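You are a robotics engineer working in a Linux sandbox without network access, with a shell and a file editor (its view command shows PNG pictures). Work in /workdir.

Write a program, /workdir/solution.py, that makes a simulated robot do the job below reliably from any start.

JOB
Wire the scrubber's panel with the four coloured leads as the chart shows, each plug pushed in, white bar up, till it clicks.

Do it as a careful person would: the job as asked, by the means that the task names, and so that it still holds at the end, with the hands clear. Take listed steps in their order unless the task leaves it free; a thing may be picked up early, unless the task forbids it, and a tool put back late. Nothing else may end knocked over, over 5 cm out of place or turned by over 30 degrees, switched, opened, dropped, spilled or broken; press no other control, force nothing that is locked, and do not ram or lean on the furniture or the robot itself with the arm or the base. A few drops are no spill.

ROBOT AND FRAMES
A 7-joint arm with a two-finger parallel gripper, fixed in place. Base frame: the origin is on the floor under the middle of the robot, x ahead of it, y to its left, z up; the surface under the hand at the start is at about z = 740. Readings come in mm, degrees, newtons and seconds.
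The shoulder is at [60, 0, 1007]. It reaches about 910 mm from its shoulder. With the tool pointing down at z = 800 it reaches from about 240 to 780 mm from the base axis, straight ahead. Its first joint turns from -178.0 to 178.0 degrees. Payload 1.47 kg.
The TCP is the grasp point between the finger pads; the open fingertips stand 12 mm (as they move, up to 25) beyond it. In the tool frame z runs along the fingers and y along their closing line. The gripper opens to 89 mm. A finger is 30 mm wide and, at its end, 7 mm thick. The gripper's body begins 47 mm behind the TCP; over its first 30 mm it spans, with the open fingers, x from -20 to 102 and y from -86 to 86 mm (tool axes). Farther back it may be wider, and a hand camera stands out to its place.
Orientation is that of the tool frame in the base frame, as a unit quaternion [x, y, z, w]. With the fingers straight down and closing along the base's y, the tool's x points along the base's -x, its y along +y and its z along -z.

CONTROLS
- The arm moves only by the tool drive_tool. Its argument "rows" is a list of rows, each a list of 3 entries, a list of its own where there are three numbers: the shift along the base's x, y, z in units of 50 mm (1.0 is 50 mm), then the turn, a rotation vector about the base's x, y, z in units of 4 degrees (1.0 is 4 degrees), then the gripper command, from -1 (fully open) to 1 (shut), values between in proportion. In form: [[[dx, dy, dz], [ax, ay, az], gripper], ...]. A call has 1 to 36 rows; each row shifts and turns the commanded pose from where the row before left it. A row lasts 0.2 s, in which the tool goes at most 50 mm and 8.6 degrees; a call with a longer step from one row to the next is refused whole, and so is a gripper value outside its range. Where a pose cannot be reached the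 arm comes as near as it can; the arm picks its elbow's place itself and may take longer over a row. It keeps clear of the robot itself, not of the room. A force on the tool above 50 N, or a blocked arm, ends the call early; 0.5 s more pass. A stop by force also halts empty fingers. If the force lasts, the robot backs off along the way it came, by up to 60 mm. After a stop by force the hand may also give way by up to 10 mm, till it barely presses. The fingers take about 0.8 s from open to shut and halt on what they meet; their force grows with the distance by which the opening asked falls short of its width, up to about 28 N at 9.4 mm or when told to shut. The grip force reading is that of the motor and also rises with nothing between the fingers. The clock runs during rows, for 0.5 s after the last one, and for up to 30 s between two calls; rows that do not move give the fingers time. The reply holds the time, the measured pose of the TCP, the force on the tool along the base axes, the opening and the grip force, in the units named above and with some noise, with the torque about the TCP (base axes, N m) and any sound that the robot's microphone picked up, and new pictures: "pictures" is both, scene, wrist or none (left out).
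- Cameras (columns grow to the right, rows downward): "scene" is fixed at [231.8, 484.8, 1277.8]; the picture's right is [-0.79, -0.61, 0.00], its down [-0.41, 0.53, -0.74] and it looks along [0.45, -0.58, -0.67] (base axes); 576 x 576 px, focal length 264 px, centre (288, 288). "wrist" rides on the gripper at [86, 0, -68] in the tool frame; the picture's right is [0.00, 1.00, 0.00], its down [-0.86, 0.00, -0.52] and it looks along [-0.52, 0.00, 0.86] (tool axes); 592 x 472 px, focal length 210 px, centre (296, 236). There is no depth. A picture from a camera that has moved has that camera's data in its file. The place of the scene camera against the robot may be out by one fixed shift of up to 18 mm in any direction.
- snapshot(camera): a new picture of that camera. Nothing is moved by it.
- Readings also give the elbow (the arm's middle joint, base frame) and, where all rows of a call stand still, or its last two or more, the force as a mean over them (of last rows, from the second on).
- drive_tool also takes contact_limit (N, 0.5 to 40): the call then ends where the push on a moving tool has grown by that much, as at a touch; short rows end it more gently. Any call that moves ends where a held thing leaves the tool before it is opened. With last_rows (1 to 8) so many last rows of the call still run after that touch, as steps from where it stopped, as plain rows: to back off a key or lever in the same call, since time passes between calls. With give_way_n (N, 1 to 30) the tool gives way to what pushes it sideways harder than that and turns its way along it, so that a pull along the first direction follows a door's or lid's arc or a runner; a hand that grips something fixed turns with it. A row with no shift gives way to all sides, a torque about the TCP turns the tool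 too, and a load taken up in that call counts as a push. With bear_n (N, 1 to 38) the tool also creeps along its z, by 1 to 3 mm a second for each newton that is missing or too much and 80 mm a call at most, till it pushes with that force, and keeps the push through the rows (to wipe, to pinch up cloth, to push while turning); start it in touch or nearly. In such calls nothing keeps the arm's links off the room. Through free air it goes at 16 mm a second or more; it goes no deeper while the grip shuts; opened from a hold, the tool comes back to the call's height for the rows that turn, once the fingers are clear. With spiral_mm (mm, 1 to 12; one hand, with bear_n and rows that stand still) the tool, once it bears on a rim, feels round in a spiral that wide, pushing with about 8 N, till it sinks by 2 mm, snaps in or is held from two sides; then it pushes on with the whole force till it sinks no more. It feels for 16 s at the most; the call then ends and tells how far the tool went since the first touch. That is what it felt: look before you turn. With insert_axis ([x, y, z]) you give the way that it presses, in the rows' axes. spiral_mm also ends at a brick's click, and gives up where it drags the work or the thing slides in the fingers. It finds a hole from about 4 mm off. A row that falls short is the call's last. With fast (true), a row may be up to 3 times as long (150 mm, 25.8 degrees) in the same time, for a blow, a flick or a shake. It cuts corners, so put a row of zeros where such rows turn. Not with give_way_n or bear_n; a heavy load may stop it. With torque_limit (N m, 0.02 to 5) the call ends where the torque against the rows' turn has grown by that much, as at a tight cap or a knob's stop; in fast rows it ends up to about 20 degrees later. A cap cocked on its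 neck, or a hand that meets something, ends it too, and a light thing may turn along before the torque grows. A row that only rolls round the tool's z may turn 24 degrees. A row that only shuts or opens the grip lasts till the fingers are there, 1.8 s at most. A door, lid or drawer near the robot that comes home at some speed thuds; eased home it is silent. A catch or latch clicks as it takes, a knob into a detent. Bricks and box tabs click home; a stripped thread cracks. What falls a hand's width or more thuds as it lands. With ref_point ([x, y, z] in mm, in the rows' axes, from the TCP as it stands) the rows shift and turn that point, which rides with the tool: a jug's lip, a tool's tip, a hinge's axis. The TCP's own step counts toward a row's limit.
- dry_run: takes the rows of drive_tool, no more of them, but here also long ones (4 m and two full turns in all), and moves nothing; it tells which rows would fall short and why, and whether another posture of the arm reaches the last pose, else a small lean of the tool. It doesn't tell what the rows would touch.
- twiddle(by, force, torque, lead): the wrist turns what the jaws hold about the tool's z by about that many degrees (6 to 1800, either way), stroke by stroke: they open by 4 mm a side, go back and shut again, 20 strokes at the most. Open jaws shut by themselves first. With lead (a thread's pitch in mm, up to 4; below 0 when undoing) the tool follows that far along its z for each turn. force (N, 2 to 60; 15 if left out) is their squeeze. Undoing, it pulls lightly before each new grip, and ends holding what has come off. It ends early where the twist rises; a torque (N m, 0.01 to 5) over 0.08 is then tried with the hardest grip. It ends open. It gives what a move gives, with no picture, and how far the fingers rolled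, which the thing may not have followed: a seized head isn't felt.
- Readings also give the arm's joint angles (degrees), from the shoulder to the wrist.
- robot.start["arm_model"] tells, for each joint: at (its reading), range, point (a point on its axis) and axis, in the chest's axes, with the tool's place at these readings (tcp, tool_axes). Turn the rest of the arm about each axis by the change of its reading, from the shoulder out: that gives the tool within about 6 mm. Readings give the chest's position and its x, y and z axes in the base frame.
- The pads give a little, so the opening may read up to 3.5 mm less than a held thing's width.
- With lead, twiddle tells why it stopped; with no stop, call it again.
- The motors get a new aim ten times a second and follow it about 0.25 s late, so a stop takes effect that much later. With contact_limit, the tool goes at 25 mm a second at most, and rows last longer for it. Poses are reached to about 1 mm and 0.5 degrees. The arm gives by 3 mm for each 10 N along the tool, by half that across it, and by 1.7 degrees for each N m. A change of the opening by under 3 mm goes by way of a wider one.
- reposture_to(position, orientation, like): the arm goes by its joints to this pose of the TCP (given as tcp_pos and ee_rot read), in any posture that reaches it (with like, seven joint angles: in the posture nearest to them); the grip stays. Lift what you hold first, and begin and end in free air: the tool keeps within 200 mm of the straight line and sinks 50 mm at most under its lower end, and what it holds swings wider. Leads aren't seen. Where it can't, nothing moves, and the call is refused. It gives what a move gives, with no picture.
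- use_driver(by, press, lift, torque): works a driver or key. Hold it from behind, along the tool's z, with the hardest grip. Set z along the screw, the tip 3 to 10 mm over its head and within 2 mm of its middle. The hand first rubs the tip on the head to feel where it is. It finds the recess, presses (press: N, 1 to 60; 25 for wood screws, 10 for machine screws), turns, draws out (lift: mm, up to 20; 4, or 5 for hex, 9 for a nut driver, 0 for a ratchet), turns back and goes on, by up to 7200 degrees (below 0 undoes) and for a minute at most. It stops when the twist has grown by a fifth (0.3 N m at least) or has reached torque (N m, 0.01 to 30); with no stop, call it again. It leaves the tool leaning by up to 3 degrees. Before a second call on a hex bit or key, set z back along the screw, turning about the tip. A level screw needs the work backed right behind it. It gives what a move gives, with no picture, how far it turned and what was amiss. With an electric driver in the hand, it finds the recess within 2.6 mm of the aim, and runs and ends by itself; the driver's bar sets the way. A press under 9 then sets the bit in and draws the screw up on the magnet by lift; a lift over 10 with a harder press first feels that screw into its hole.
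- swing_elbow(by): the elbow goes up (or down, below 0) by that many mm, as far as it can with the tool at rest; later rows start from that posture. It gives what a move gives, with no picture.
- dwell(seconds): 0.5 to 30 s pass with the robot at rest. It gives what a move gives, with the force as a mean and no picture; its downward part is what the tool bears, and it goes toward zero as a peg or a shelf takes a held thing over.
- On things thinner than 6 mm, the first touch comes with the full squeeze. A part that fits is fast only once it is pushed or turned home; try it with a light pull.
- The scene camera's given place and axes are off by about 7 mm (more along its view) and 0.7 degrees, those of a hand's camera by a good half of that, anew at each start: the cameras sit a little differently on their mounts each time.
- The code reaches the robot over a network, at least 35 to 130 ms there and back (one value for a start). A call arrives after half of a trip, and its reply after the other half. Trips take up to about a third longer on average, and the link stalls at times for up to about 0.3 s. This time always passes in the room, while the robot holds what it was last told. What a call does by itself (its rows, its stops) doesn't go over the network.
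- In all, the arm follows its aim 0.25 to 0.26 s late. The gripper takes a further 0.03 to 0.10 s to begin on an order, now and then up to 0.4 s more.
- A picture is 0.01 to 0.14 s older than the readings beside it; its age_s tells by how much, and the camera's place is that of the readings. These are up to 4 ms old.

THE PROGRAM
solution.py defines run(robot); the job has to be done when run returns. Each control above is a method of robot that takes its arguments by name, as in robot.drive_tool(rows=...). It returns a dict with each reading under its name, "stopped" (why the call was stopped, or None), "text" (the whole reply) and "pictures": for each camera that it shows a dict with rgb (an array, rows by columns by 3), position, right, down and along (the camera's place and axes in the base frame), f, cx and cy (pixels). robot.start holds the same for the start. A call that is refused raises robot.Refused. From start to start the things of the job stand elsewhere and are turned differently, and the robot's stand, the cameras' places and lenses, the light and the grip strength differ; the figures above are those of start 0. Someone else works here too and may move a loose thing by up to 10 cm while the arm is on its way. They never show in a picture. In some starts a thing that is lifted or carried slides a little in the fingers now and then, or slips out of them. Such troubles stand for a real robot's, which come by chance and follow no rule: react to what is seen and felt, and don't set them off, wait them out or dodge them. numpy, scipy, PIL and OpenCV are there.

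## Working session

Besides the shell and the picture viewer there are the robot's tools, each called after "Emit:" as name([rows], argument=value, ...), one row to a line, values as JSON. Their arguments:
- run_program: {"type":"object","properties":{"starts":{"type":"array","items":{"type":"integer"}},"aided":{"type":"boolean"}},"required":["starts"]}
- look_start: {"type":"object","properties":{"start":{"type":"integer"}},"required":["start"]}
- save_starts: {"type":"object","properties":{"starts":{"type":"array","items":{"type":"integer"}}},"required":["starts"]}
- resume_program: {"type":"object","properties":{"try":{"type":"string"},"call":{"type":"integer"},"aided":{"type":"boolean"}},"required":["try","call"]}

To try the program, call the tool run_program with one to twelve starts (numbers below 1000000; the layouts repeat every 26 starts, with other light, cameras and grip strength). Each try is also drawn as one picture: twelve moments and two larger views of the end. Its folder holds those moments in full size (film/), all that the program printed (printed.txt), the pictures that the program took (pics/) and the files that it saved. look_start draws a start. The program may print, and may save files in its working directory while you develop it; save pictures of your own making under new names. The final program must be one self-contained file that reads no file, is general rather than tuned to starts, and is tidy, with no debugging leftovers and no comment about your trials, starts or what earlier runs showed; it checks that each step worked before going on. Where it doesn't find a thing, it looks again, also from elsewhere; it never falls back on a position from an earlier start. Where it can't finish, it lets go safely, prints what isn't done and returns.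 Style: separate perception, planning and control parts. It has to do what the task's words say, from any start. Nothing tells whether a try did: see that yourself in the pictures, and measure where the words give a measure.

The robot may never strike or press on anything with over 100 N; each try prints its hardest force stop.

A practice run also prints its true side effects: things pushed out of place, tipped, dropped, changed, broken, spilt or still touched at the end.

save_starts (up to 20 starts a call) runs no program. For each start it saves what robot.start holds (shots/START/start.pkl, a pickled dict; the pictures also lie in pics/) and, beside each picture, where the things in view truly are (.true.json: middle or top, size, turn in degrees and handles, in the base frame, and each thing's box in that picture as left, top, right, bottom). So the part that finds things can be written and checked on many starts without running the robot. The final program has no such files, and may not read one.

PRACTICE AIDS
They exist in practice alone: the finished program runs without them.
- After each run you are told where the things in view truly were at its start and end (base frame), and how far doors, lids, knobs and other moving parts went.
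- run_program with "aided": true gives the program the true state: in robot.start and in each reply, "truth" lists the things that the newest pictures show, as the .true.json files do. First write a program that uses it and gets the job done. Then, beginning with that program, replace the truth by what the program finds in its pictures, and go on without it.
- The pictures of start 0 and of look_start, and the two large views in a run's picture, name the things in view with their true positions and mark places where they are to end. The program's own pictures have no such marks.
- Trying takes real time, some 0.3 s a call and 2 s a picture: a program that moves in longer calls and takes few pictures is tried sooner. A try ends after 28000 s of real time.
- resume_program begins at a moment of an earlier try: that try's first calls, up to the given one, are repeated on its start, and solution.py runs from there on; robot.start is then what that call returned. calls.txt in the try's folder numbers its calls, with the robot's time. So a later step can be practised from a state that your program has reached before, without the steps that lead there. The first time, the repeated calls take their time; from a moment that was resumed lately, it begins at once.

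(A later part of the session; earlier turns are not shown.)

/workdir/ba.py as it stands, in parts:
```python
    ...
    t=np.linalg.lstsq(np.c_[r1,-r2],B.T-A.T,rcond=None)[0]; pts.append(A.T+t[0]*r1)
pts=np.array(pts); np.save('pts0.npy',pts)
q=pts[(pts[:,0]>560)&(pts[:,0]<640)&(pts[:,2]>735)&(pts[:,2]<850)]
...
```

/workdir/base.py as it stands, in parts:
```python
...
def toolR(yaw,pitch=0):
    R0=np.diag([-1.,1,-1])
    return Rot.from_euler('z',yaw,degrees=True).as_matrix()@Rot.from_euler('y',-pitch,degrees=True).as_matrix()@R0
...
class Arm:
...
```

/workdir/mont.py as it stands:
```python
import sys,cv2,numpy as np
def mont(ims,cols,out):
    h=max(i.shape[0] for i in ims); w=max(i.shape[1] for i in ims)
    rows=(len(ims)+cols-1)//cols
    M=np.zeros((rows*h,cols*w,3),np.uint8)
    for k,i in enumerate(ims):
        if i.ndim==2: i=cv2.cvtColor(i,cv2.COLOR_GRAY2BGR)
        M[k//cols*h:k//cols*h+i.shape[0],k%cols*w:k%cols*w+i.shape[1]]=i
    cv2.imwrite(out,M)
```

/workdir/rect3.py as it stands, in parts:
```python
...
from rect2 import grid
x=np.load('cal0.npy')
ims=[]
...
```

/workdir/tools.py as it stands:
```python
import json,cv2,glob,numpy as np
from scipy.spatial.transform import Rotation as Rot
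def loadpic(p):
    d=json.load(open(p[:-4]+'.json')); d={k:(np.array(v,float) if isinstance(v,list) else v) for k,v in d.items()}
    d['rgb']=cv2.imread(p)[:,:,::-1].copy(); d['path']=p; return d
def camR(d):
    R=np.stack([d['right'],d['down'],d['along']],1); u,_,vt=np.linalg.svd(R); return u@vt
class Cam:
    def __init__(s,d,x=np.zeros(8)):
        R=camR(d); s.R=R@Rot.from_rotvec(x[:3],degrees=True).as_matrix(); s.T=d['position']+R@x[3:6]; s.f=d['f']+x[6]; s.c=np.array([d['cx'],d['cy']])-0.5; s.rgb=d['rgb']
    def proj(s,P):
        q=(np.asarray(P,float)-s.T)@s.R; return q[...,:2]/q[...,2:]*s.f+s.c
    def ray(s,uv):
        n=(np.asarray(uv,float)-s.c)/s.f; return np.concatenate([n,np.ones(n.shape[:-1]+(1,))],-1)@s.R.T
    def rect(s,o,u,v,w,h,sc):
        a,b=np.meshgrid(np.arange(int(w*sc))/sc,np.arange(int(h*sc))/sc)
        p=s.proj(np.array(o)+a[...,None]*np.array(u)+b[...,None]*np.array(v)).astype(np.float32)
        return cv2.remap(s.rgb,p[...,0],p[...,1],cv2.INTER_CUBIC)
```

Emit:
resume_program(try="005_start0", call=13)

```text
start 0: the program ran to its end; ended at 142 s after 81 calls; force stops 0; side effects: none; picture: runs/006_start0/film.png
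truly, at the start (base frame, mm): red lead middle [372.0, 116.0, 743.0]; red plug middle [494.0, 84.0, 748.0], turned 145.0 degrees; red plug middle [429.0, 3.0, 748.0], turned 146.0 degrees; blue lead middle [369.0, 279.0, 743.0]; blue plug middle [489.0, 316.0, 748.0], turned 173.0 degrees; blue plug middle [477.0, 213.0, 748.0], turned 178.0 degrees; yellow lead middle [413.0, -197.0, 743.0]; yellow plug middle [524.0, -138.0, 748.0], turned -179.0 degrees; yellow plug middle [531.0, -241.0, 748.0], turned 180.0 degrees; green lead middle [347.0, -126.0, 745.0]; green plug middle [464.0, -76.0, 748.0], turned -66.0 degrees; green plug middle [460.0, -185.0, 748.0], turned 177.0 degrees
truly, at the end (base frame, mm): red lead middle [372.0, 116.0, 743.0]; red plug middle [494.0, 84.0, 748.0], turned 144.0 degrees; red plug middle [429.0, 3.0, 748.0], turned 146.0 degrees; blue lead middle [420.0, 194.0, 754.0]; blue plug middle [495.0, 313.0, 748.0], turned -80.0 degrees; blue plug middle [555.0, 140.0, 780.0], turned 20.0 degrees; yellow lead middle [413.0, -197.0, 743.0]; yellow plug middle [524.0, -138.0, 748.0], turned -179.0 degrees; yellow plug middle [531.0, -241.0, 748.0], turned 180.0 degrees; green lead middle [347.0, -126.0, 745.0]; green plug middle [464.0, -76.0, 748.0], turned -66.0 degrees; green plug middle [460.0, -185.0, 748.0], turned 177.0 degrees; wiring chart middle [859.0, -54.0, 910.0], turned -91.0 degrees
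n force: [8.9, 2.78, -8.32] | torque: [0.03, 0.05, 0.1] | finger_gap: 22.0 | grip_force: 27.7 
go [550.5 140.  798.2] -> time_s: 130.8 | tcp_pos: [554.9, 139.7, 797.8] | ee_rot: [-0.001, 1.0, 0.002, 0.001] | contact_force: [10.4, 3.3, -9.4] | mean force: [9.72, 3.03, -8.2] | torque: [0.06, 0.03, 0.06] | finger_gap: 22.0 | grip_force: 27.5 
go [548.5 140.  798.2] -> time_s: 132.0 | tcp_pos: [552.8, 139.8, 797.9] | ee_rot: [-0.002, 1.0, 0.003, 0.001] | contact_force: [9.8, 4.6, -8.7] | mean force: [9.9, 3.26, -8.54] | torque: [0.04, 0.11, 0.08] | finger_gap: 22.0 | grip_force: 28.0 
go [546.5 140.  798.2] -> time_s: 133.2 | tcp_pos: [546.4, 139.9, 798.1] | ee_rot: [-0.002, 1.0, 0.001, -0.001] | contact_force: [-0.3, 1.6, -2.1] | mean force: [0.32, 1.24, -2.38] | torque: [0.02, 0.07, 0.05] | finger_gap: 22.0 | grip_force: 27.1 | heard: pop 
go [544.5 140.  798.2] -> time_s: 134.4 | tcp_pos: [545.1, 138.6, 799.2] | ee_rot: [0.0, 1.0, 0.001, 0.0] | contact_force: [0.4, -0.4, 0.4] | mean force: [-0.1, 0.41, -0.29] | torque: [0.0, -0.03, 0.01] | finger_gap: 22.0 | grip_force: 27.7 
go [542.5 140.  798.2] -> time_s: 135.6 | tcp_pos: [542.9, 138.3, 798.8] | ee_rot: [0.0, 1.0, 0.001, 0.0] | contact_force: [0.4, 0.1, -1.0] | mean force: [0.03, 0.28, -0.27] | torque: [-0.01, 0.01, 0.01] | finger_gap: 22.0 | grip_force: 28.7 
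go [540.5 140.  798.2] -> time_s: 136.8 | tcp_pos: [541.4, 139.1, 798.6] | ee_rot: [0.0, 1.0, 0.001, 0.0] | contact_force: [-0.2, 0.2, 0.2] | mean force: [-0.17, 0.18, -0.01] | torque: [-0.01, 0.04, -0.02] | finger_gap: 22.0 | grip_force: 28.2 
go [550.5 140.  798.2] -> time_s: 138.0 | tcp_pos: [549.0, 140.0, 798.0] | ee_rot: [-0.001, 1.0, 0.001, -0.002] | contact_force: [-3.6, 0.2, 0.1] | mean force: [-4.03, 0.07, 0.51] | torque: [0.03, 0.05, 0.04] | finger_gap: 22.0 | grip_force: 28.4 
go [550.5 140.  798.2] -> time_s: 139.7 | tcp_pos: [551.0, 138.9, 798.1] | ee_rot: [-0.001, 1.0, 0.001, -0.002] | contact_force: [0.7, 0.1, -0.6] | mean force: [-0.55, 0.31, 0.06] | torque: [0.02, 0.02, 0.02] | finger_gap: 30.0 | grip_force: 0.1 
go [550.5 140.  858.2] -> time_s: 140.7 | tcp_pos: [551.3, 139.4, 858.5] | ee_rot: [-0.001, 1.0, 0.001, -0.001] | contact_force: [0.3, -0.5, -0.1] | torque: [0.01, 0.02, 0.0] | finger_gap: 30.0 | grip_force: 0.1 
go [520.5 140.  858.2] -> time_s: 142.4 | tcp_pos: [521.3, 139.2, 858.8] | ee_rot: [-0.001, 0.984, -0.001, 0.179] | contact_force: [0.9, 0.2, -0.5] | torque: [0.0, 0.0, 0.0] | finger_gap: 88.8 | grip_force: 0.1
```

```bash
cd /workdir; cat > lg.sh <<'E'
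sed 's/contact_force/F/; s/time_s/t/; s/finger_gap/gap/; s/grip_force/gf/; s/mean force/mF/; s/tcp_pos: //; s/ee_rot: //' "$@"
E
sh lg.sh runs/006_start0/printed.txt | cut -c1-330 | head -22
```

```text
0 0 [541.1, 139.0, 798.1] -> [550.3, 139.9, 798.1] [-7.24, -0.83, 2.29] [-0.02, 0.06, -0.03] None
1 0 [540.9, 140.7, 797.5] -> [551.0, 140.1, 798.2] [-9.04, -3.73, 4.22] [-0.06, 0.02, -0.09] None
2 0 [541.3, 141.6, 798.3] -> [550.7, 140.1, 798.3] [-8.28, -2.91, 3.62] [-0.05, 0.03, -0.11] None
3 0 [541.0, 141.7, 798.7] -> [546.5, 142.9, 797.0] [-12.35, -2.01, 2.84] [0.0, 0.16, 0.04] None
-1 0 [541.5, 138.5, 798.9] -> [550.7, 140.0, 798.3] [-7.99, -0.91, 3.25] [0.02, 0.01, -0.03] None
-2 0 [540.5, 137.5, 798.6] -> [546.4, 138.4, 796.9] [-14.68, -2.28, 2.43] [-0.04, 0.15, -0.17] None
-3 0 [541.2, 135.8, 797.8] -> [546.4, 137.6, 796.6] [-15.92, -2.53, 4.42] [-0.08, 0.2, -0.14] None
0 1 [541.2, 139.8, 799.8] -> [551.0, 139.9, 798.5] [-8.23, -0.67, 0.87] [0.0, 0.09, -0.04] None
0 2 [540.9, 139.5, 800.3] -> [550.5, 139.7, 798.3] [-7.55, -0.94, 1.39] [-0.02, 0.08, -0.02] None
0 3 [541.0, 139.7, 801.7] -> [550.2, 139.9, 798.8] [-6.49, 0.75, -1.9] [0.03, 0.14, 0.05] None
0 -1 [541.0, 139.5, 797.5] -> [551.0, 140.0, 798.4] [-8.65, -1.18, 5.26] [-0.01, -0.01, -0.06] None
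0 -2 [541.1, 139.5, 796.6] -> [550.7, 140.1, 797.9] [-7.99, -1.72, 5.27] [-0.06, -0.03, -0.07] None
0 -3 [541.7, 139.9, 794.6] -> [546.8, 140.8, 793.6] [-15.96, -2.08, 3.57] [-0.05, 0.24, -0.02] None
go [541.  139.5 798.4] -> t: 120.8 | [535.6, 137.8, 797.5] | [0.001, 1.0, 0.002, 0.0] | F: [0.1, 0.7, -0.2] | torque: [0.02, -0.01, -0.01] | gap: 22.0 | gf: 28.3 
go [546.4 141.2 799.3] -> t: 121.8 | [541.1, 140.5, 798.3] | [0.001, 1.0, -0.002, 0.003] | F: [0.0, -0.2, -1.0] | torque: [0.01, 0.02, 0.05] | gap: 22.0 | gf: 27.7 
go [546.3 140.2 799.4] -> t: 122.9 | [541.7, 139.5, 798.5] | [0.002, 1.0, 0.002, 0.0] | F: [-1.1, -0.3, -0.4] | torque: [-0.01, 0.02, -0.03] | gap: 22.0 | gf: 28.4 
go [576.3 140.2 799.4] -> t: 127.1 | [556.5, 140.0, 798.2] | [0.0, 1.0, 0.002, -0.006] | F: [0.2, 0.2, -3.0] | torque: [-0.01, 0.04, 0.04] | gap: 22.0 | gf: 27.7 | heard: snap | stopped in row 18: the force on the tool changed by as much as was asked; the commanded pose now lies on the row's line, as far along as the tool got ST
dict_keys(['stopped', 'text', 't', 'tcp_pos', 'ee_rot', 'F', 'torque', 'gap', 'gf', 'joint angles', 'elbow', "joints allow a turn about the tool's z of", 'chest position', 'chest axes', 'heard', 'stopped in row 18', 'pictures'])
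go [554.5 140.  798.2] -> t: 128.3 | [556.3, 140.0, 798.0] | [-0.001, 1.0, 0.001, -0.001] | F: [3.6, 0.9, -6.6] | mF: [4.14, 1.13, -6.0] | torque: [0.03, 0.15, 0.04] | gap: 22.0 | gf: 28.4 
go [552.5 140.  798.2] -> t: 129.6 | [556.1, 139.9, 798.0] | [-0.001, 1.0, 0.002, 0.001] | F: [9.9, 3.0, -8.3] | mF: [8.9, 2.78, -8.32] | torque: [0.03, 0.05, 0.1] | gap: 22.0 | gf: 27.7 
go [550.5 140.  798.2] -> t: 130.8 | [554.9, 139.7, 797.8] | [-0.001, 1.0, 0.002, 0.001] | F: [10.4, 3.3, -9.4] | mF: [9.72, 3.03, -8.2] | torque: [0.06, 0.03, 0.06] | gap: 22.0 | gf: 27.5 
go [548.5 140.  798.2] -> t: 132.0 | [552.8, 139.8, 797.9] | [-0.002, 1.0, 0.003, 0.001] | F: [9.8, 4.6, -8.7] | mF: [9.9, 3.26, -8.54] | torque: [0.04, 0.11, 0.08] | gap: 22.0 | gf: 28.0 
```

```bash
cd /workdir; cat base.py > solution.py; cat >> solution.py <<'E'
def run(robot):
    a=Arm(robot)
    def dry(poses):
        p,R=np.array(a.last['tcp_pos']),Rot.from_quat(a.last['ee_rot']).as_matrix(); rows=[]
        for q,S in poses:
            rows.append([list((np.array(q)-p)/50),list(Rot.from_matrix(S@R.T).as_rotvec(degrees=True)/4),-1]); p,R=np.array(q),S
        r=robot.dry_run(rows=rows); return r
    print(dry([([500,300,880],toolR(45))]))
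    print(dry([([500,300,880],toolR(45)),([808,29,880],toolR(77)),([808,29,766],toolR(77))]))
    def table():
        for rad in (400,500,600,680,710):
            s=''
            for d in range(-90,91,15):
                az=30; p=[60+rad*np.cos(np.radians(az)),rad*np.sin(np.radians(az)),766]
                r=dry([(p[:2]+[900],toolR(az+d)),(p,toolR(az+d))])
                s+=' %d:%s'%(d,'n' if 'short' in r['text'] and 'row ' in r['text'] else 'Y')
            print(rad,s)
    table()
    q=list(Rot.from_matrix(toolR(60)).as_quat())
    a.last=robot.reposture_to(position=[480,200,1000],orientation=q,like=[25,0,0,100,0,80,145]); print(a.last['text'])
    table()
E
```

```text
(no output)
```

Emit:
run_program(starts=[21], aided=true)

```text
start 21: the program ran to its end; ended at 17 s after 133 calls; force stops 0; side effects: none; picture: runs/007_start21/film.png
truly, at the start (base frame, mm): red lead middle [390.0, 220.0, 743.0]; red plug middle [466.0, 321.0, 748.0], turned -148.0 degrees; red plug middle [516.0, 230.0, 748.0], turned -147.0 degrees; blue lead middle [314.0, 354.0, 743.0]; blue plug middle [351.0, 475.0, 748.0], turned -131.0 degrees; blue plug middle [429.0, 407.0, 748.0], turned -126.0 degrees; yellow lead middle [844.0, -92.0, 743.0]; yellow plug middle [808.0, 29.0, 748.0], turned -103.0 degrees; yellow plug middle [911.0, 15.0, 748.0], turned -99.0 degrees; green lead middle [544.0, 110.0, 743.0]; green plug middle [590.0, 228.0, 748.0], turned -134.0 degrees; green plug middle [663.0, 153.0, 748.0], turned -138.0 degrees
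truly, at the end (base frame, mm): red lead middle [390.0, 220.0, 743.0]; red plug middle [466.0, 321.0, 748.0], turned -148.0 degrees; red plug middle [516.0, 230.0, 748.0], turned -147.0 degrees; blue lead middle [314.0, 354.0, 743.0]; blue plug middle [351.0, 475.0, 748.0], turned -131.0 degrees; blue plug middle [429.0, 407.0, 748.0], turned -126.0 degrees; yellow lead middle [844.0, -92.0, 743.0]; yellow plug middle [808.0, 29.0, 748.0], turned -103.0 degrees; yellow plug middle [911.0, 15.0, 748.0], turned -99.0 degrees; green lead middle [544.0, 110.0, 743.0]; green plug middle [590.0, 228.0, 748.0], turned -134.0 degrees; green plug middle [663.0, 153.0, 748.0], turned -138.0 degrees
e': 'blue lead', 'centre': [314.0, 354.0, 743.0], 'corners': [[335.0, 457.0, 748.0], [246.0, 331.0, 742.0], [302.0, 287.0, 742.0], [414.0, 389.0, 748.0]], 'top_z': 748.0}, {'name': 'blue plug', 'centre': [351.0, 475.0, 748.0], 'size': [16.0, 22.0, 46.0], 'yaw': -131.0, 'tilt': 90, 'foot_top_z': [740.0, 756.0]}, {'name': 'blue plug', 'centre': [429.0, 407.0, 748.0], 'size': [16.0, 22.0, 46.0], 'yaw': -126.0, 'tilt': 90, 'foot_top_z': [740.0, 756.0]}, {'name': 'yellow lead', 'centre': [844.0, -92.0, 743.0], 'corners': [[805.0, 6.0, 748.0], [796.0, -144.0, 742.0], [881.0, -150.0, 742.0], [908.0, -8.0, 748.0]], 'top_z': 748.0}, {'name': 'yellow plug', 'centre': [808.0, 29.0, 748.0], 'size': [16.0, 22.0, 46.0], 'yaw': -103.0, 'tilt': 90, 'foot_top_z': [740.0, 756.0]}, {'name': 'yellow plug', 'centre': [911.0, 15.0, 748.0], 'size': [16.0, 22.0, 46.0], 'yaw': -99.0, 'tilt': 90, 'foot_top_z': [740.0, 756.0]}, {'name': 'green lead', 'centre': [544.0, 110.0, 743.0], 'corners': [[573.0, 211.0, 748.0], [479.0, 93.0, 742.0], [538.0, 42.0, 742.0], [646.0, 137.0, 748.0]], 'top_z': 748.0}, {'name':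 'green plug', 'centre': [590.0, 228.0, 748.0], 'size': [16.0, 22.0, 46.0], 'yaw': -134.0, 'tilt': 90, 'foot_top_z': [740.0, 756.0]}, {'name': 'green plug', 'centre': [663.0, 153.0, 748.0], 'size': [16.0, 22.0, 46.0], 'yaw': -138.0, 'tilt': 90, 'foot_top_z': [740.0, 756.0]}], 'pictures': {}}
400  -90:Y -75:Y -60:Y -45:Y -30:Y -15:Y 0:Y 15:Y 30:Y 45:Y 60:n 75:n 90:n
500  -90:Y -75:Y -60:Y -45:Y -30:Y -15:Y 0:Y 15:Y 30:Y 45:n 60:n 75:n 90:n
600  -90:Y -75:Y -60:Y -45:Y -30:Y -15:Y 0:Y 15:Y 30:Y 45:n 60:n 75:n 90:n
680  -90:Y -75:Y -60:Y -45:Y -30:Y -15:Y 0:Y 15:Y 30:n 45:n 60:n 75:n 90:n
710  -90:Y -75:Y -60:Y -45:Y -30:Y -15:Y 0:Y 15:n 30:n 45:n 60:n 75:n 90:n
time_s: 11.6
tcp_pos: [480.5, 200.4, 999.6]
ee_rot: [-0.499, 0.866, -0.001, -0.002]
contact_force: [0.3, 0.7, -0.4]
torque: [0.0, 0.0, 0.0]
finger_gap: 89.0
grip_force: 0.1
joint angles: [18.7, -1.8, 6.8, 113.5, 0.1, 68.4, 145.5]
elbow: [98.9, 19.5, 1297.3]
chest position: [-0.1, 0.0, 1007.0]
chest axes: [[1.0, 0.0, 0.0], [0.0, 1.0, 0.0], [0.0, 0.0, 1.0]]
400  -90:n -75:n -60:n -45:Y -30:Y -15:Y 0:Y 15:Y 30:Y 45:Y 60:Y 75:Y 90:Y
500  -90:n -75:n -60:n -45:n -30:Y -15:Y 0:Y 15:Y 30:Y 45:Y 60:Y 75:Y 90:Y
600  -90:n -75:n -60:n -45:n -30:Y -15:Y 0:Y 15:Y 30:Y 45:Y 60:Y 75:Y 90:Y
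680  -90:n -75:n -60:n -45:n -30:n -15:Y 0:Y 15:Y 30:Y 45:Y 60:Y 75:Y 90:Y
710  -90:n -75:n -60:n -45:n -30:n -15:n 0:Y 15:Y 30:Y 45:Y 60:Y 75:Y 90:Y
```

```bash
cd /workdir; cat runs/007_start21/printed.txt | cut -c1-900
```

```text
{'stopped': None, 'text': 'every row is in reach', 'every row is in reach': '', 'truth': [{'name': 'red lead', 'centre': [390.0, 220.0, 743.0], 'corners': [[321.0, 221.0, 742.0], [367.0, 161.0, 742.0], [496.0, 219.0, 748.0], [446.0, 309.0, 748.0]], 'top_z': 748.0}, {'name': 'red plug', 'centre': [466.0, 321.0, 748.0], 'size': [16.0, 22.0, 46.0], 'yaw': -148.0, 'tilt': 90, 'foot_top_z': [740.0, 756.0]}, {'name': 'red plug', 'centre': [516.0, 230.0, 748.0], 'size': [16.0, 22.0, 46.0], 'yaw': -147.0, 'tilt': 90, 'foot_top_z': [740.0, 756.0]}, {'name': 'blue lead', 'centre': [314.0, 354.0, 743.0], 'corners': [[335.0, 457.0, 748.0], [246.0, 331.0, 742.0], [302.0, 287.0, 742.0], [414.0, 389.0, 748.0]], 'top_z': 748.0}, {'name': 'blue plug', 'centre': [351.0, 475.0, 748.0], 'size': [16.0, 22.0, 46.0], 'yaw': -131.0, 'tilt': 90, 'foot_top_z': [740.0, 756.0]}, {'name': 'blue plug', 'centre': [429
{'stopped': None, 'text': 'would fall short: row 2, 3 (row 2: joint 7 at its end (1 is at the shoulder); short by 272.0 mm and 21.0 degrees; no clear posture reaches the last pose from here; it does with the tool turned by [-7.0, -29.0, 0.0] degrees about the base axes)', 'would fall short': 'row 2, 3 (row 2: joint 7 at its end (1 is at the shoulder); short by 272.0 mm and 21.0 degrees; no clear posture reaches the last pose from here; it does with the tool turned by [-7.0, -29.0, 0.0] degrees about the base axes)', 'truth': [{'name': 'red lead', 'centre': [390.0, 220.0, 743.0], 'corners': [[321.0, 221.0, 742.0], [367.0, 161.0, 742.0], [496.0, 219.0, 748.0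], [446.0, 309.0, 748.0]], 'top_z': 748.0}, {'name': 'red plug', 'centre': [466.0, 321.0, 748.0], 'size': [16.0, 22.0, 46.0], 'yaw': -148.0, 'tilt': 90, 'foot_top_z': [740.0, 756.0]}, {'name': 'red plug', 'centre': [516.0, 230.0, 748.0]
400  -90:Y -75:Y -60:Y -45:Y -30:Y -15:Y 0:Y 15:Y 30:Y 45:Y 60:n 75:n 90:n
500  -90:Y -75:Y -60:Y -45:Y -30:Y -15:Y 0:Y 15:Y 30:Y 45:n 60:n 75:n 90:n
600  -90:Y -75:Y -60:Y -45:Y -30:Y -15:Y 0:Y 15:Y 30:Y 45:n 60:n 75:n 90:n
680  -90:Y -75:Y -60:Y -45:Y -30:Y -15:Y 0:Y 15:Y 30:n 45:n 60:n 75:n 90:n
710  -90:Y -75:Y -60:Y -45:Y -30:Y -15:Y 0:Y 15:n 30:n 45:n 60:n 75:n 90:n
time_s: 11.6
tcp_pos: [480.5, 200.4, 999.6]
ee_rot: [-0.499, 0.866, -0.001, -0.002]
contact_force: [0.3, 0.7, -0.4]
torque: [0.0, 0.0, 0.0]
finger_gap: 89.0
grip_force: 0.1
joint angles: [18.7, -1.8, 6.8, 113.5, 0.1, 68.4, 145.5]
elbow: [98.9, 19.5, 1297.3]
chest position: [-0.1, 0.0, 1007.0]
chest axes: [[1.0, 0.0, 0.0], [0.0, 1.0, 0.0], [0.0, 0.0, 1.0]]
400  -90:n -75:n -60:n -45:Y -30:Y -15:Y 0:Y 15:Y 30:Y 45:Y 60:Y 75:Y 90:Y
500  -90:n -75:n -60:n -45:n -30:Y -15:Y 0:Y 15:Y 30:Y 45:Y 60:Y 75:Y 90:Y
600  -90:n -75:n -60:n -45:n -30:Y -15:Y 0:Y 15:Y 30:Y 45:Y 60:Y 75:Y 90:Y
680  -90:n -75:n -60:n -45:n -30:n -15:Y 0:Y 15:Y 30:Y 45:Y 60:Y 75:Y 90:Y
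710  -90:n -75:n -60:n -45:n -30:n -15:n 0:Y 15:Y 30:Y 45:Y 60:Y 75:Y 90:Y
```

```bash
cd /workdir; cat > rect4.py <<'E'
from tools import *
from mont import mont
x=np.load('cal0.npy')
def grid(im,x0,y0,sc,st):
    for y in range(-500,500,st):
        c=int((x0-y)*sc)
        if 0<=c<im.shape[1]: cv2.line(im,(c,0),(c,8),(0,0,255)); cv2.putText(im,str(y),(c-10,20),0,.4,(0,0,255))
        c=int((y0-y)*sc)
        if 0<=c<im.shape[0]: cv2.line(im,(0,c),(8,c),(0,0,255)); cv2.putText(im,str(y),(10,c+4),0,.4,(0,0,255))
    return im
O=np.array([574,-51,740.])
ims=[]
c=Cam(loadpic('runs/003_start0/pics/013_wrist.png'),x)
for z in (6,88):
    ims.append(grid(c.rect(O+[120,380,z],[0,-1,0],[-1,0,0],760,160,2.2)[:,:,::-1].copy(),380,120,2.2,20))
c=Cam(loadpic('runs/004_start0/pics/017_wrist.png'),x)
pts=np.load('pts0.npy'); q=pts[(pts[:,0]>740)&(pts[:,0]<950)&(pts[:,2]>780)&(abs(pts[:,1]+54)<170)]
for it in range(8):
    A=np.c_[np.ones(len(q)),q[:,1]+54,q[:,2]-910]; k=np.linalg.lstsq(A,q[:,0],rcond=None)[0]; e=q[:,0]-A@k; q=q[abs(e)<2*e.std()]
print('chart plane',k,e.std(),len(q),np.degrees(np.arctan(k[1:])))
u=np.array([-k[1],-1,0]);u/=np.linalg.norm(u); v=-np.array([k[2],0,1]);v/=np.linalg.norm(v); o=np.array([k[0],-54,910])
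c2=Cam(loadpic('runs/003_start0/pics/001_wrist.png'),x)
ims.append(np.hstack([grid(cc.rect(o-190*u-160*v,u,v,380,320,2.2)[:,:,::-1].copy(),190,160,2.2,20) for cc in (c,c2)]))
cv2.imwrite('v/a.png',np.vstack(ims))
q=pts-O; q=q[(q[:,0]>0)&(q[:,0]<190)&(abs(q[:,1])<340)&(q[:,2]>92)&(q[:,2]<140)]
for y0 in range(-340,340,60):
    s=q[(q[:,1]>=y0)&(q[:,1]<y0+60)]
    if len(s)>2: print(y0,len(s),np.percentile(s[:,0],[5,50,95]).round(),np.percentile(s[:,2],[50,95]).round())
E
python3 rect4.py
```

```text
chart plane [8.13991926e+02 1.32794189e-02 5.77908472e-01] 0.3527677141692318 3007 [ 0.76080994 30.02398119]
-160 3 [ 40. 179. 180.] [109. 118.]
-40 3 [ 66.  66. 112.] [128. 131.]
80 5 [ 53. 149. 179.] [135. 137.]
140 3 [127. 127. 178.] [ 97. 118.]
```

View /workdir/v/a.png

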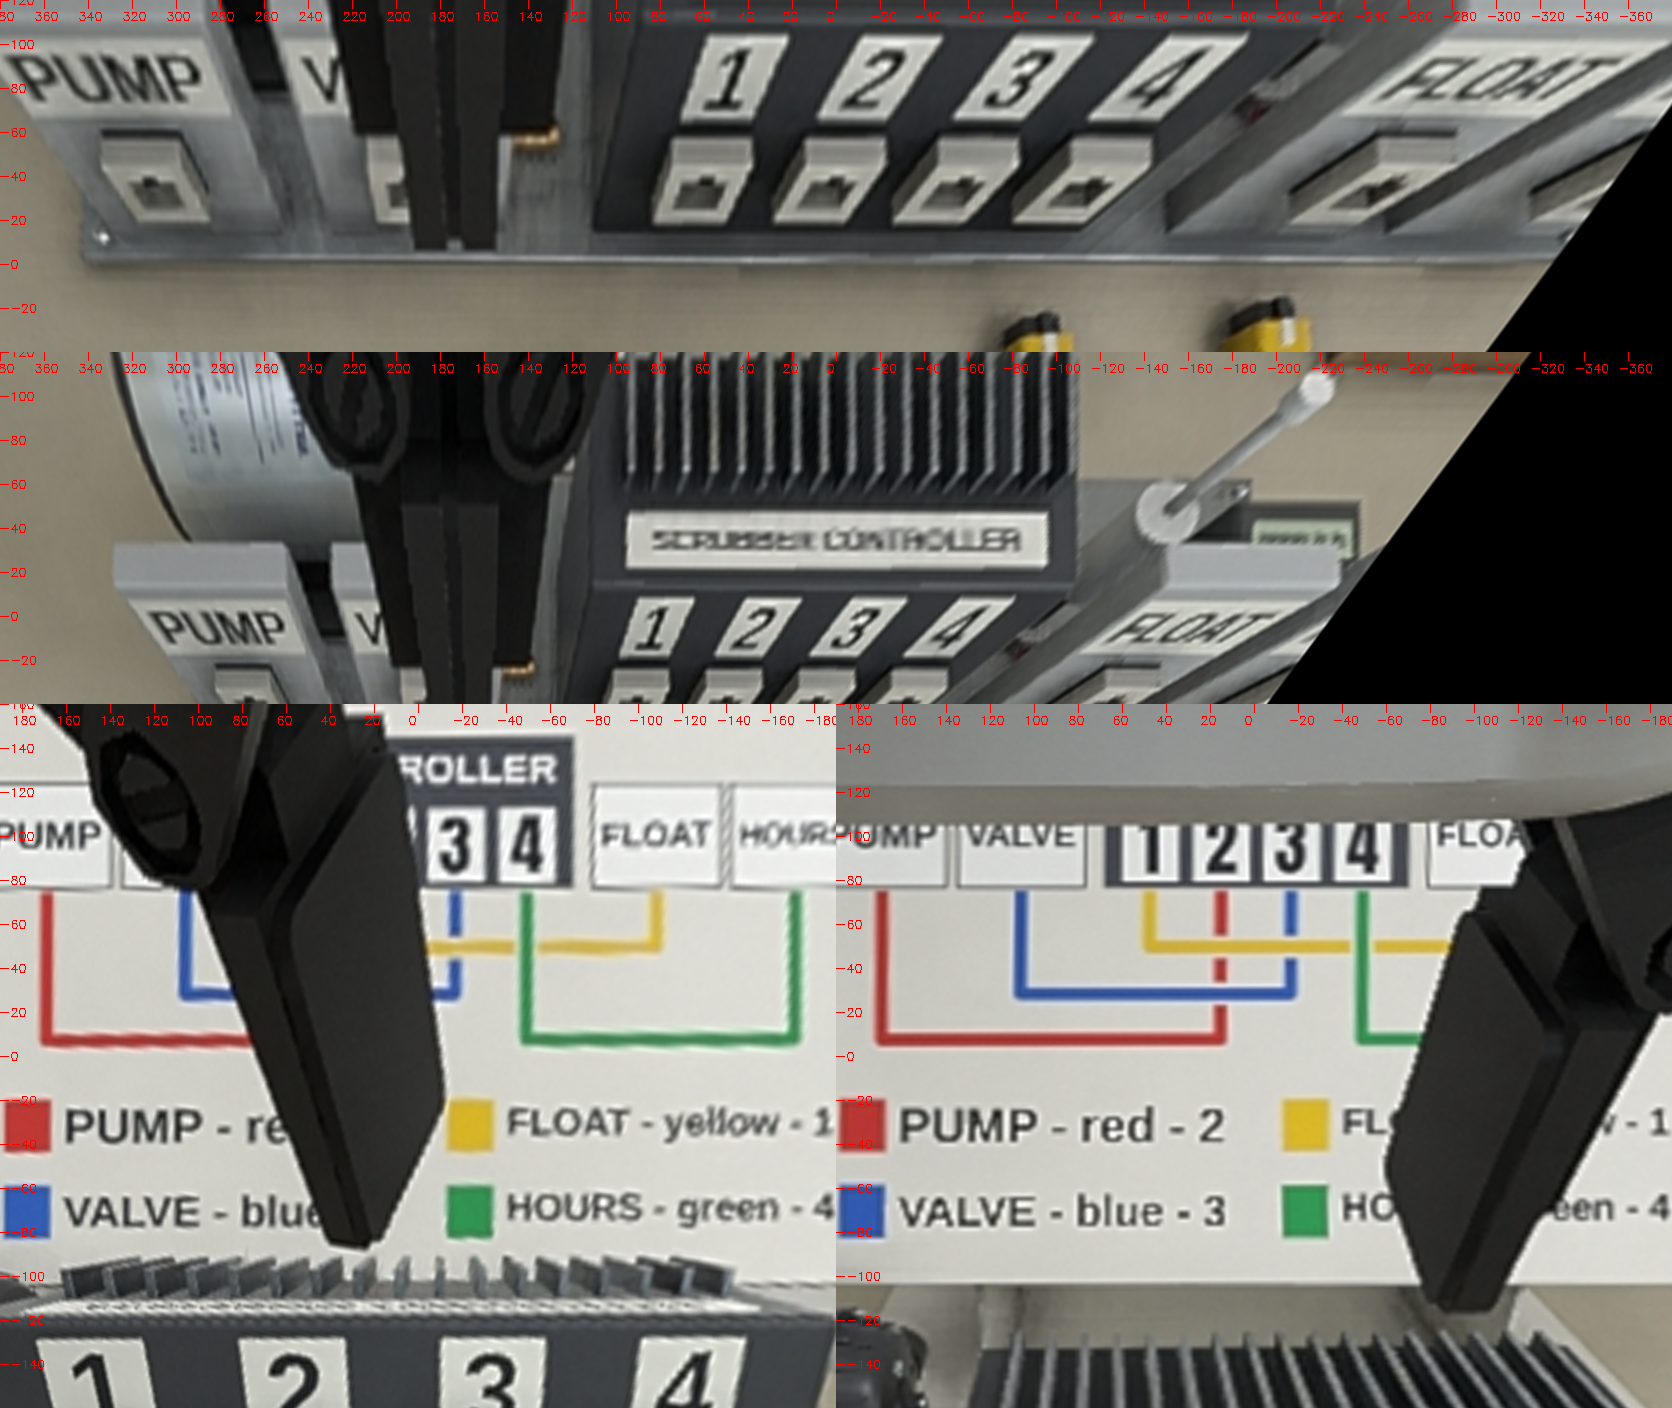

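```bash
cd /workdir; cat > cs.py <<'E'
from tools import *
import colorsys
for i in range(26):
    d=loadpic(f'shots/{i}/pics/000_wrist.png'); T=json.load(open(f'shots/{i}/pics/000_wrist.true.json'))['things']; c=Cam(d)
    pl=[t for t in T if 'plug' in t['name']]
    m=np.mean([t['centre'] for t in pl],0); g=np.mgrid[-80:80:5,-80:80:5].reshape(2,-1).T
    uv=c.proj(np.c_[g+m[:2],np.full(len(g),740)]).round().astype(int); uv=uv[(uv[:,0]>0)&(uv[:,0]<592)&(uv[:,1]>0)&(uv[:,1]<472)]
    tab=np.median(d['rgb'][uv[:,1],uv[:,0]],0)
    s=''
    for col in ('red','yellow','green','blue'):
        v=[]
        for t in pl:
            if t['name'].startswith(col):
                l,tp,r,b=t['box']; px=d['rgb'][max(tp,0):b,max(l,0):r].reshape(-1,3)/tab
                if len(px)>20:
                    ch=px.max(1)-px.min(1); v.append(np.median(px[ch>np.percentile(ch,80)],0))
        if v: s+=' %s %s'%(col[0],np.median(v,0).round(2))
    print(i,tab,s)
E
python3 cs.py
```

```text
0 [158. 151. 133.]  r [1.1  0.38 0.4 ] y [1.27 1.11 0.34] g [0.34 0.91 0.59] b [0.33 0.56 1.18]
1 [155. 149. 132.]  r [1.12 0.38 0.4 ] y [1.33 1.18 0.36] g [0.35 0.91 0.59] b [0.39 0.62 1.27]Traceback (most recent call last):
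  File "/workdir/cs.py", line 14, in <module>
    l,tp,r,b=t['box']; px=d['rgb'][max(tp,0):b,max(l,0):r].reshape(-1,3)/tab
             ~^^^^^^^
KeyError: 'box'
```

```bash
cd /workdir; sed -i "s/if t\['name'\].startswith(col):/if t['name'].startswith(col) and 'box' in t:/" cs.py; python3 cs.py
```

```text
0 [158. 151. 133.]  r [1.1  0.38 0.4 ] y [1.27 1.11 0.34] g [0.34 0.91 0.59] b [0.33 0.56 1.18]
1 [155. 149. 132.]  r [1.12 0.38 0.4 ] y [1.33 1.18 0.36] g [0.35 0.91 0.59] b [0.39 0.62 1.27]
2 [159. 149. 126.]  r [1.14 0.38 0.4 ] y [1.41 1.24 0.48] g [0.36 0.95 0.62]
3 [136. 132. 126.]  r [1.07 0.41 0.44] y [1.15 1.02 0.47] g [0.4  0.88 0.61] b [0.34 0.56 1.16]
4 [147. 135. 114.]  r [1.11 0.37 0.39] y [1.32 1.15 0.41] g [0.35 0.89 0.58] b [0.32 0.56 1.26]
5 [190. 178. 152.]  r [1.06 0.36 0.37] y [1.25 1.1  0.42] g [0.35 0.89 0.57] b [0.3  0.51 1.08]
6 [155. 147. 123.]  r [1.11 0.36 0.37] y [1.28 1.12 0.37] g [0.34 0.92 0.59] b [0.33 0.56 1.23]
7 [125. 115.  95.]  r [1.09 0.38 0.39] y [1.3  1.17 0.49] g [0.38 0.93 0.63] b [0.35 0.59 1.25]
8 [153. 146. 124.]  r [1.02 0.34 0.35] g [0.36 0.83 0.57] b [0.33 0.54 1.15]
9 [169. 156. 129.]  r [1.16 0.41 0.44] y [1.3  1.15 0.4 ] g [0.35 0.92 0.58] b [0.32 0.45 0.79]
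10 [152. 144. 119.]  r [1.07 0.39 0.41] y [1.27 1.14 0.45] g [0.35 0.84 0.56] b [0.38 0.59 1.22]
11 [150. 139. 117.]  r [1.05 0.37 0.39] y [1.3  1.14 0.35] g [0.35 0.9  0.59] b [0.39 0.6  1.24]
12 [151. 135. 108.]  r [1.08 0.36 0.37] y [1.28 1.12 0.38] g [0.33 0.84 0.54] b [0.41 0.63 1.3 ]
13 [123. 113.  95.]  r [1.19 0.44 0.47] g [0.39 0.98 0.65] b [0.39 0.65 1.39]
14 [144. 139. 127.]  r [1.05 0.36 0.39] y [1.31 1.17 0.37] g [0.34 0.9  0.59] b [0.33 0.53 1.09]
15 [156.5 144.  120. ]  r [1.05 0.36 0.38] g [0.37 0.87 0.58] b [0.32 0.55 1.2 ]
16 [151. 146. 128.]  r [1.04 0.38 0.41] y [0.85 0.74 0.33] g [0.39 0.85 0.61] b [0.33 0.54 1.14]
17 [186. 173. 145.]  r [1.1  0.38 0.4 ] y [0.9  0.79 0.32] g [0.34 0.88 0.57] b [0.34 0.57 1.21]
18 [123.  113.   90.5]  r [1.12 0.36 0.38] y [1.37 1.19 0.34] g [0.35 0.96 0.62] b [0.31 0.52 1.11]
19 [167. 162. 145.]  r [1.06 0.39 0.4 ] y [1.3  1.17 0.48] g [0.4  0.88 0.59] b [0.32 0.56 1.18]
20 [182. 168. 138.]  r [1.09 0.36 0.38] y [1.3  1.15 0.4 ] g [0.36 0.89 0.58] b [0.32 0.55 1.19]
21 [131. 126. 105.]  r [1.16 0.4  0.41] g [0.39 0.93 0.63] b [0.35 0.6  1.31]
22 [134. 124. 104.]  r [1.15 0.39 0.41] y [1.27 1.15 0.42] g [0.38 0.92 0.62] b [0.35 0.6  1.33]
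23 [151. 142. 120.]  r [1.09 0.35 0.37] y [1.34 1.17 0.4 ] g [0.35 0.91 0.59] b [0.3  0.54 1.18]
24 [160. 150. 130.]  r [1.03 0.32 0.33] y [1.27 1.12 0.34] g [0.33 0.84 0.55] b [0.32 0.52 1.1 ]
25 [144. 136. 115.]  r [1.12 0.39 0.4 ] y [1.37 1.22 0.42] g [0.36 0.96 0.63] b [0.31 0.56 1.23]
```

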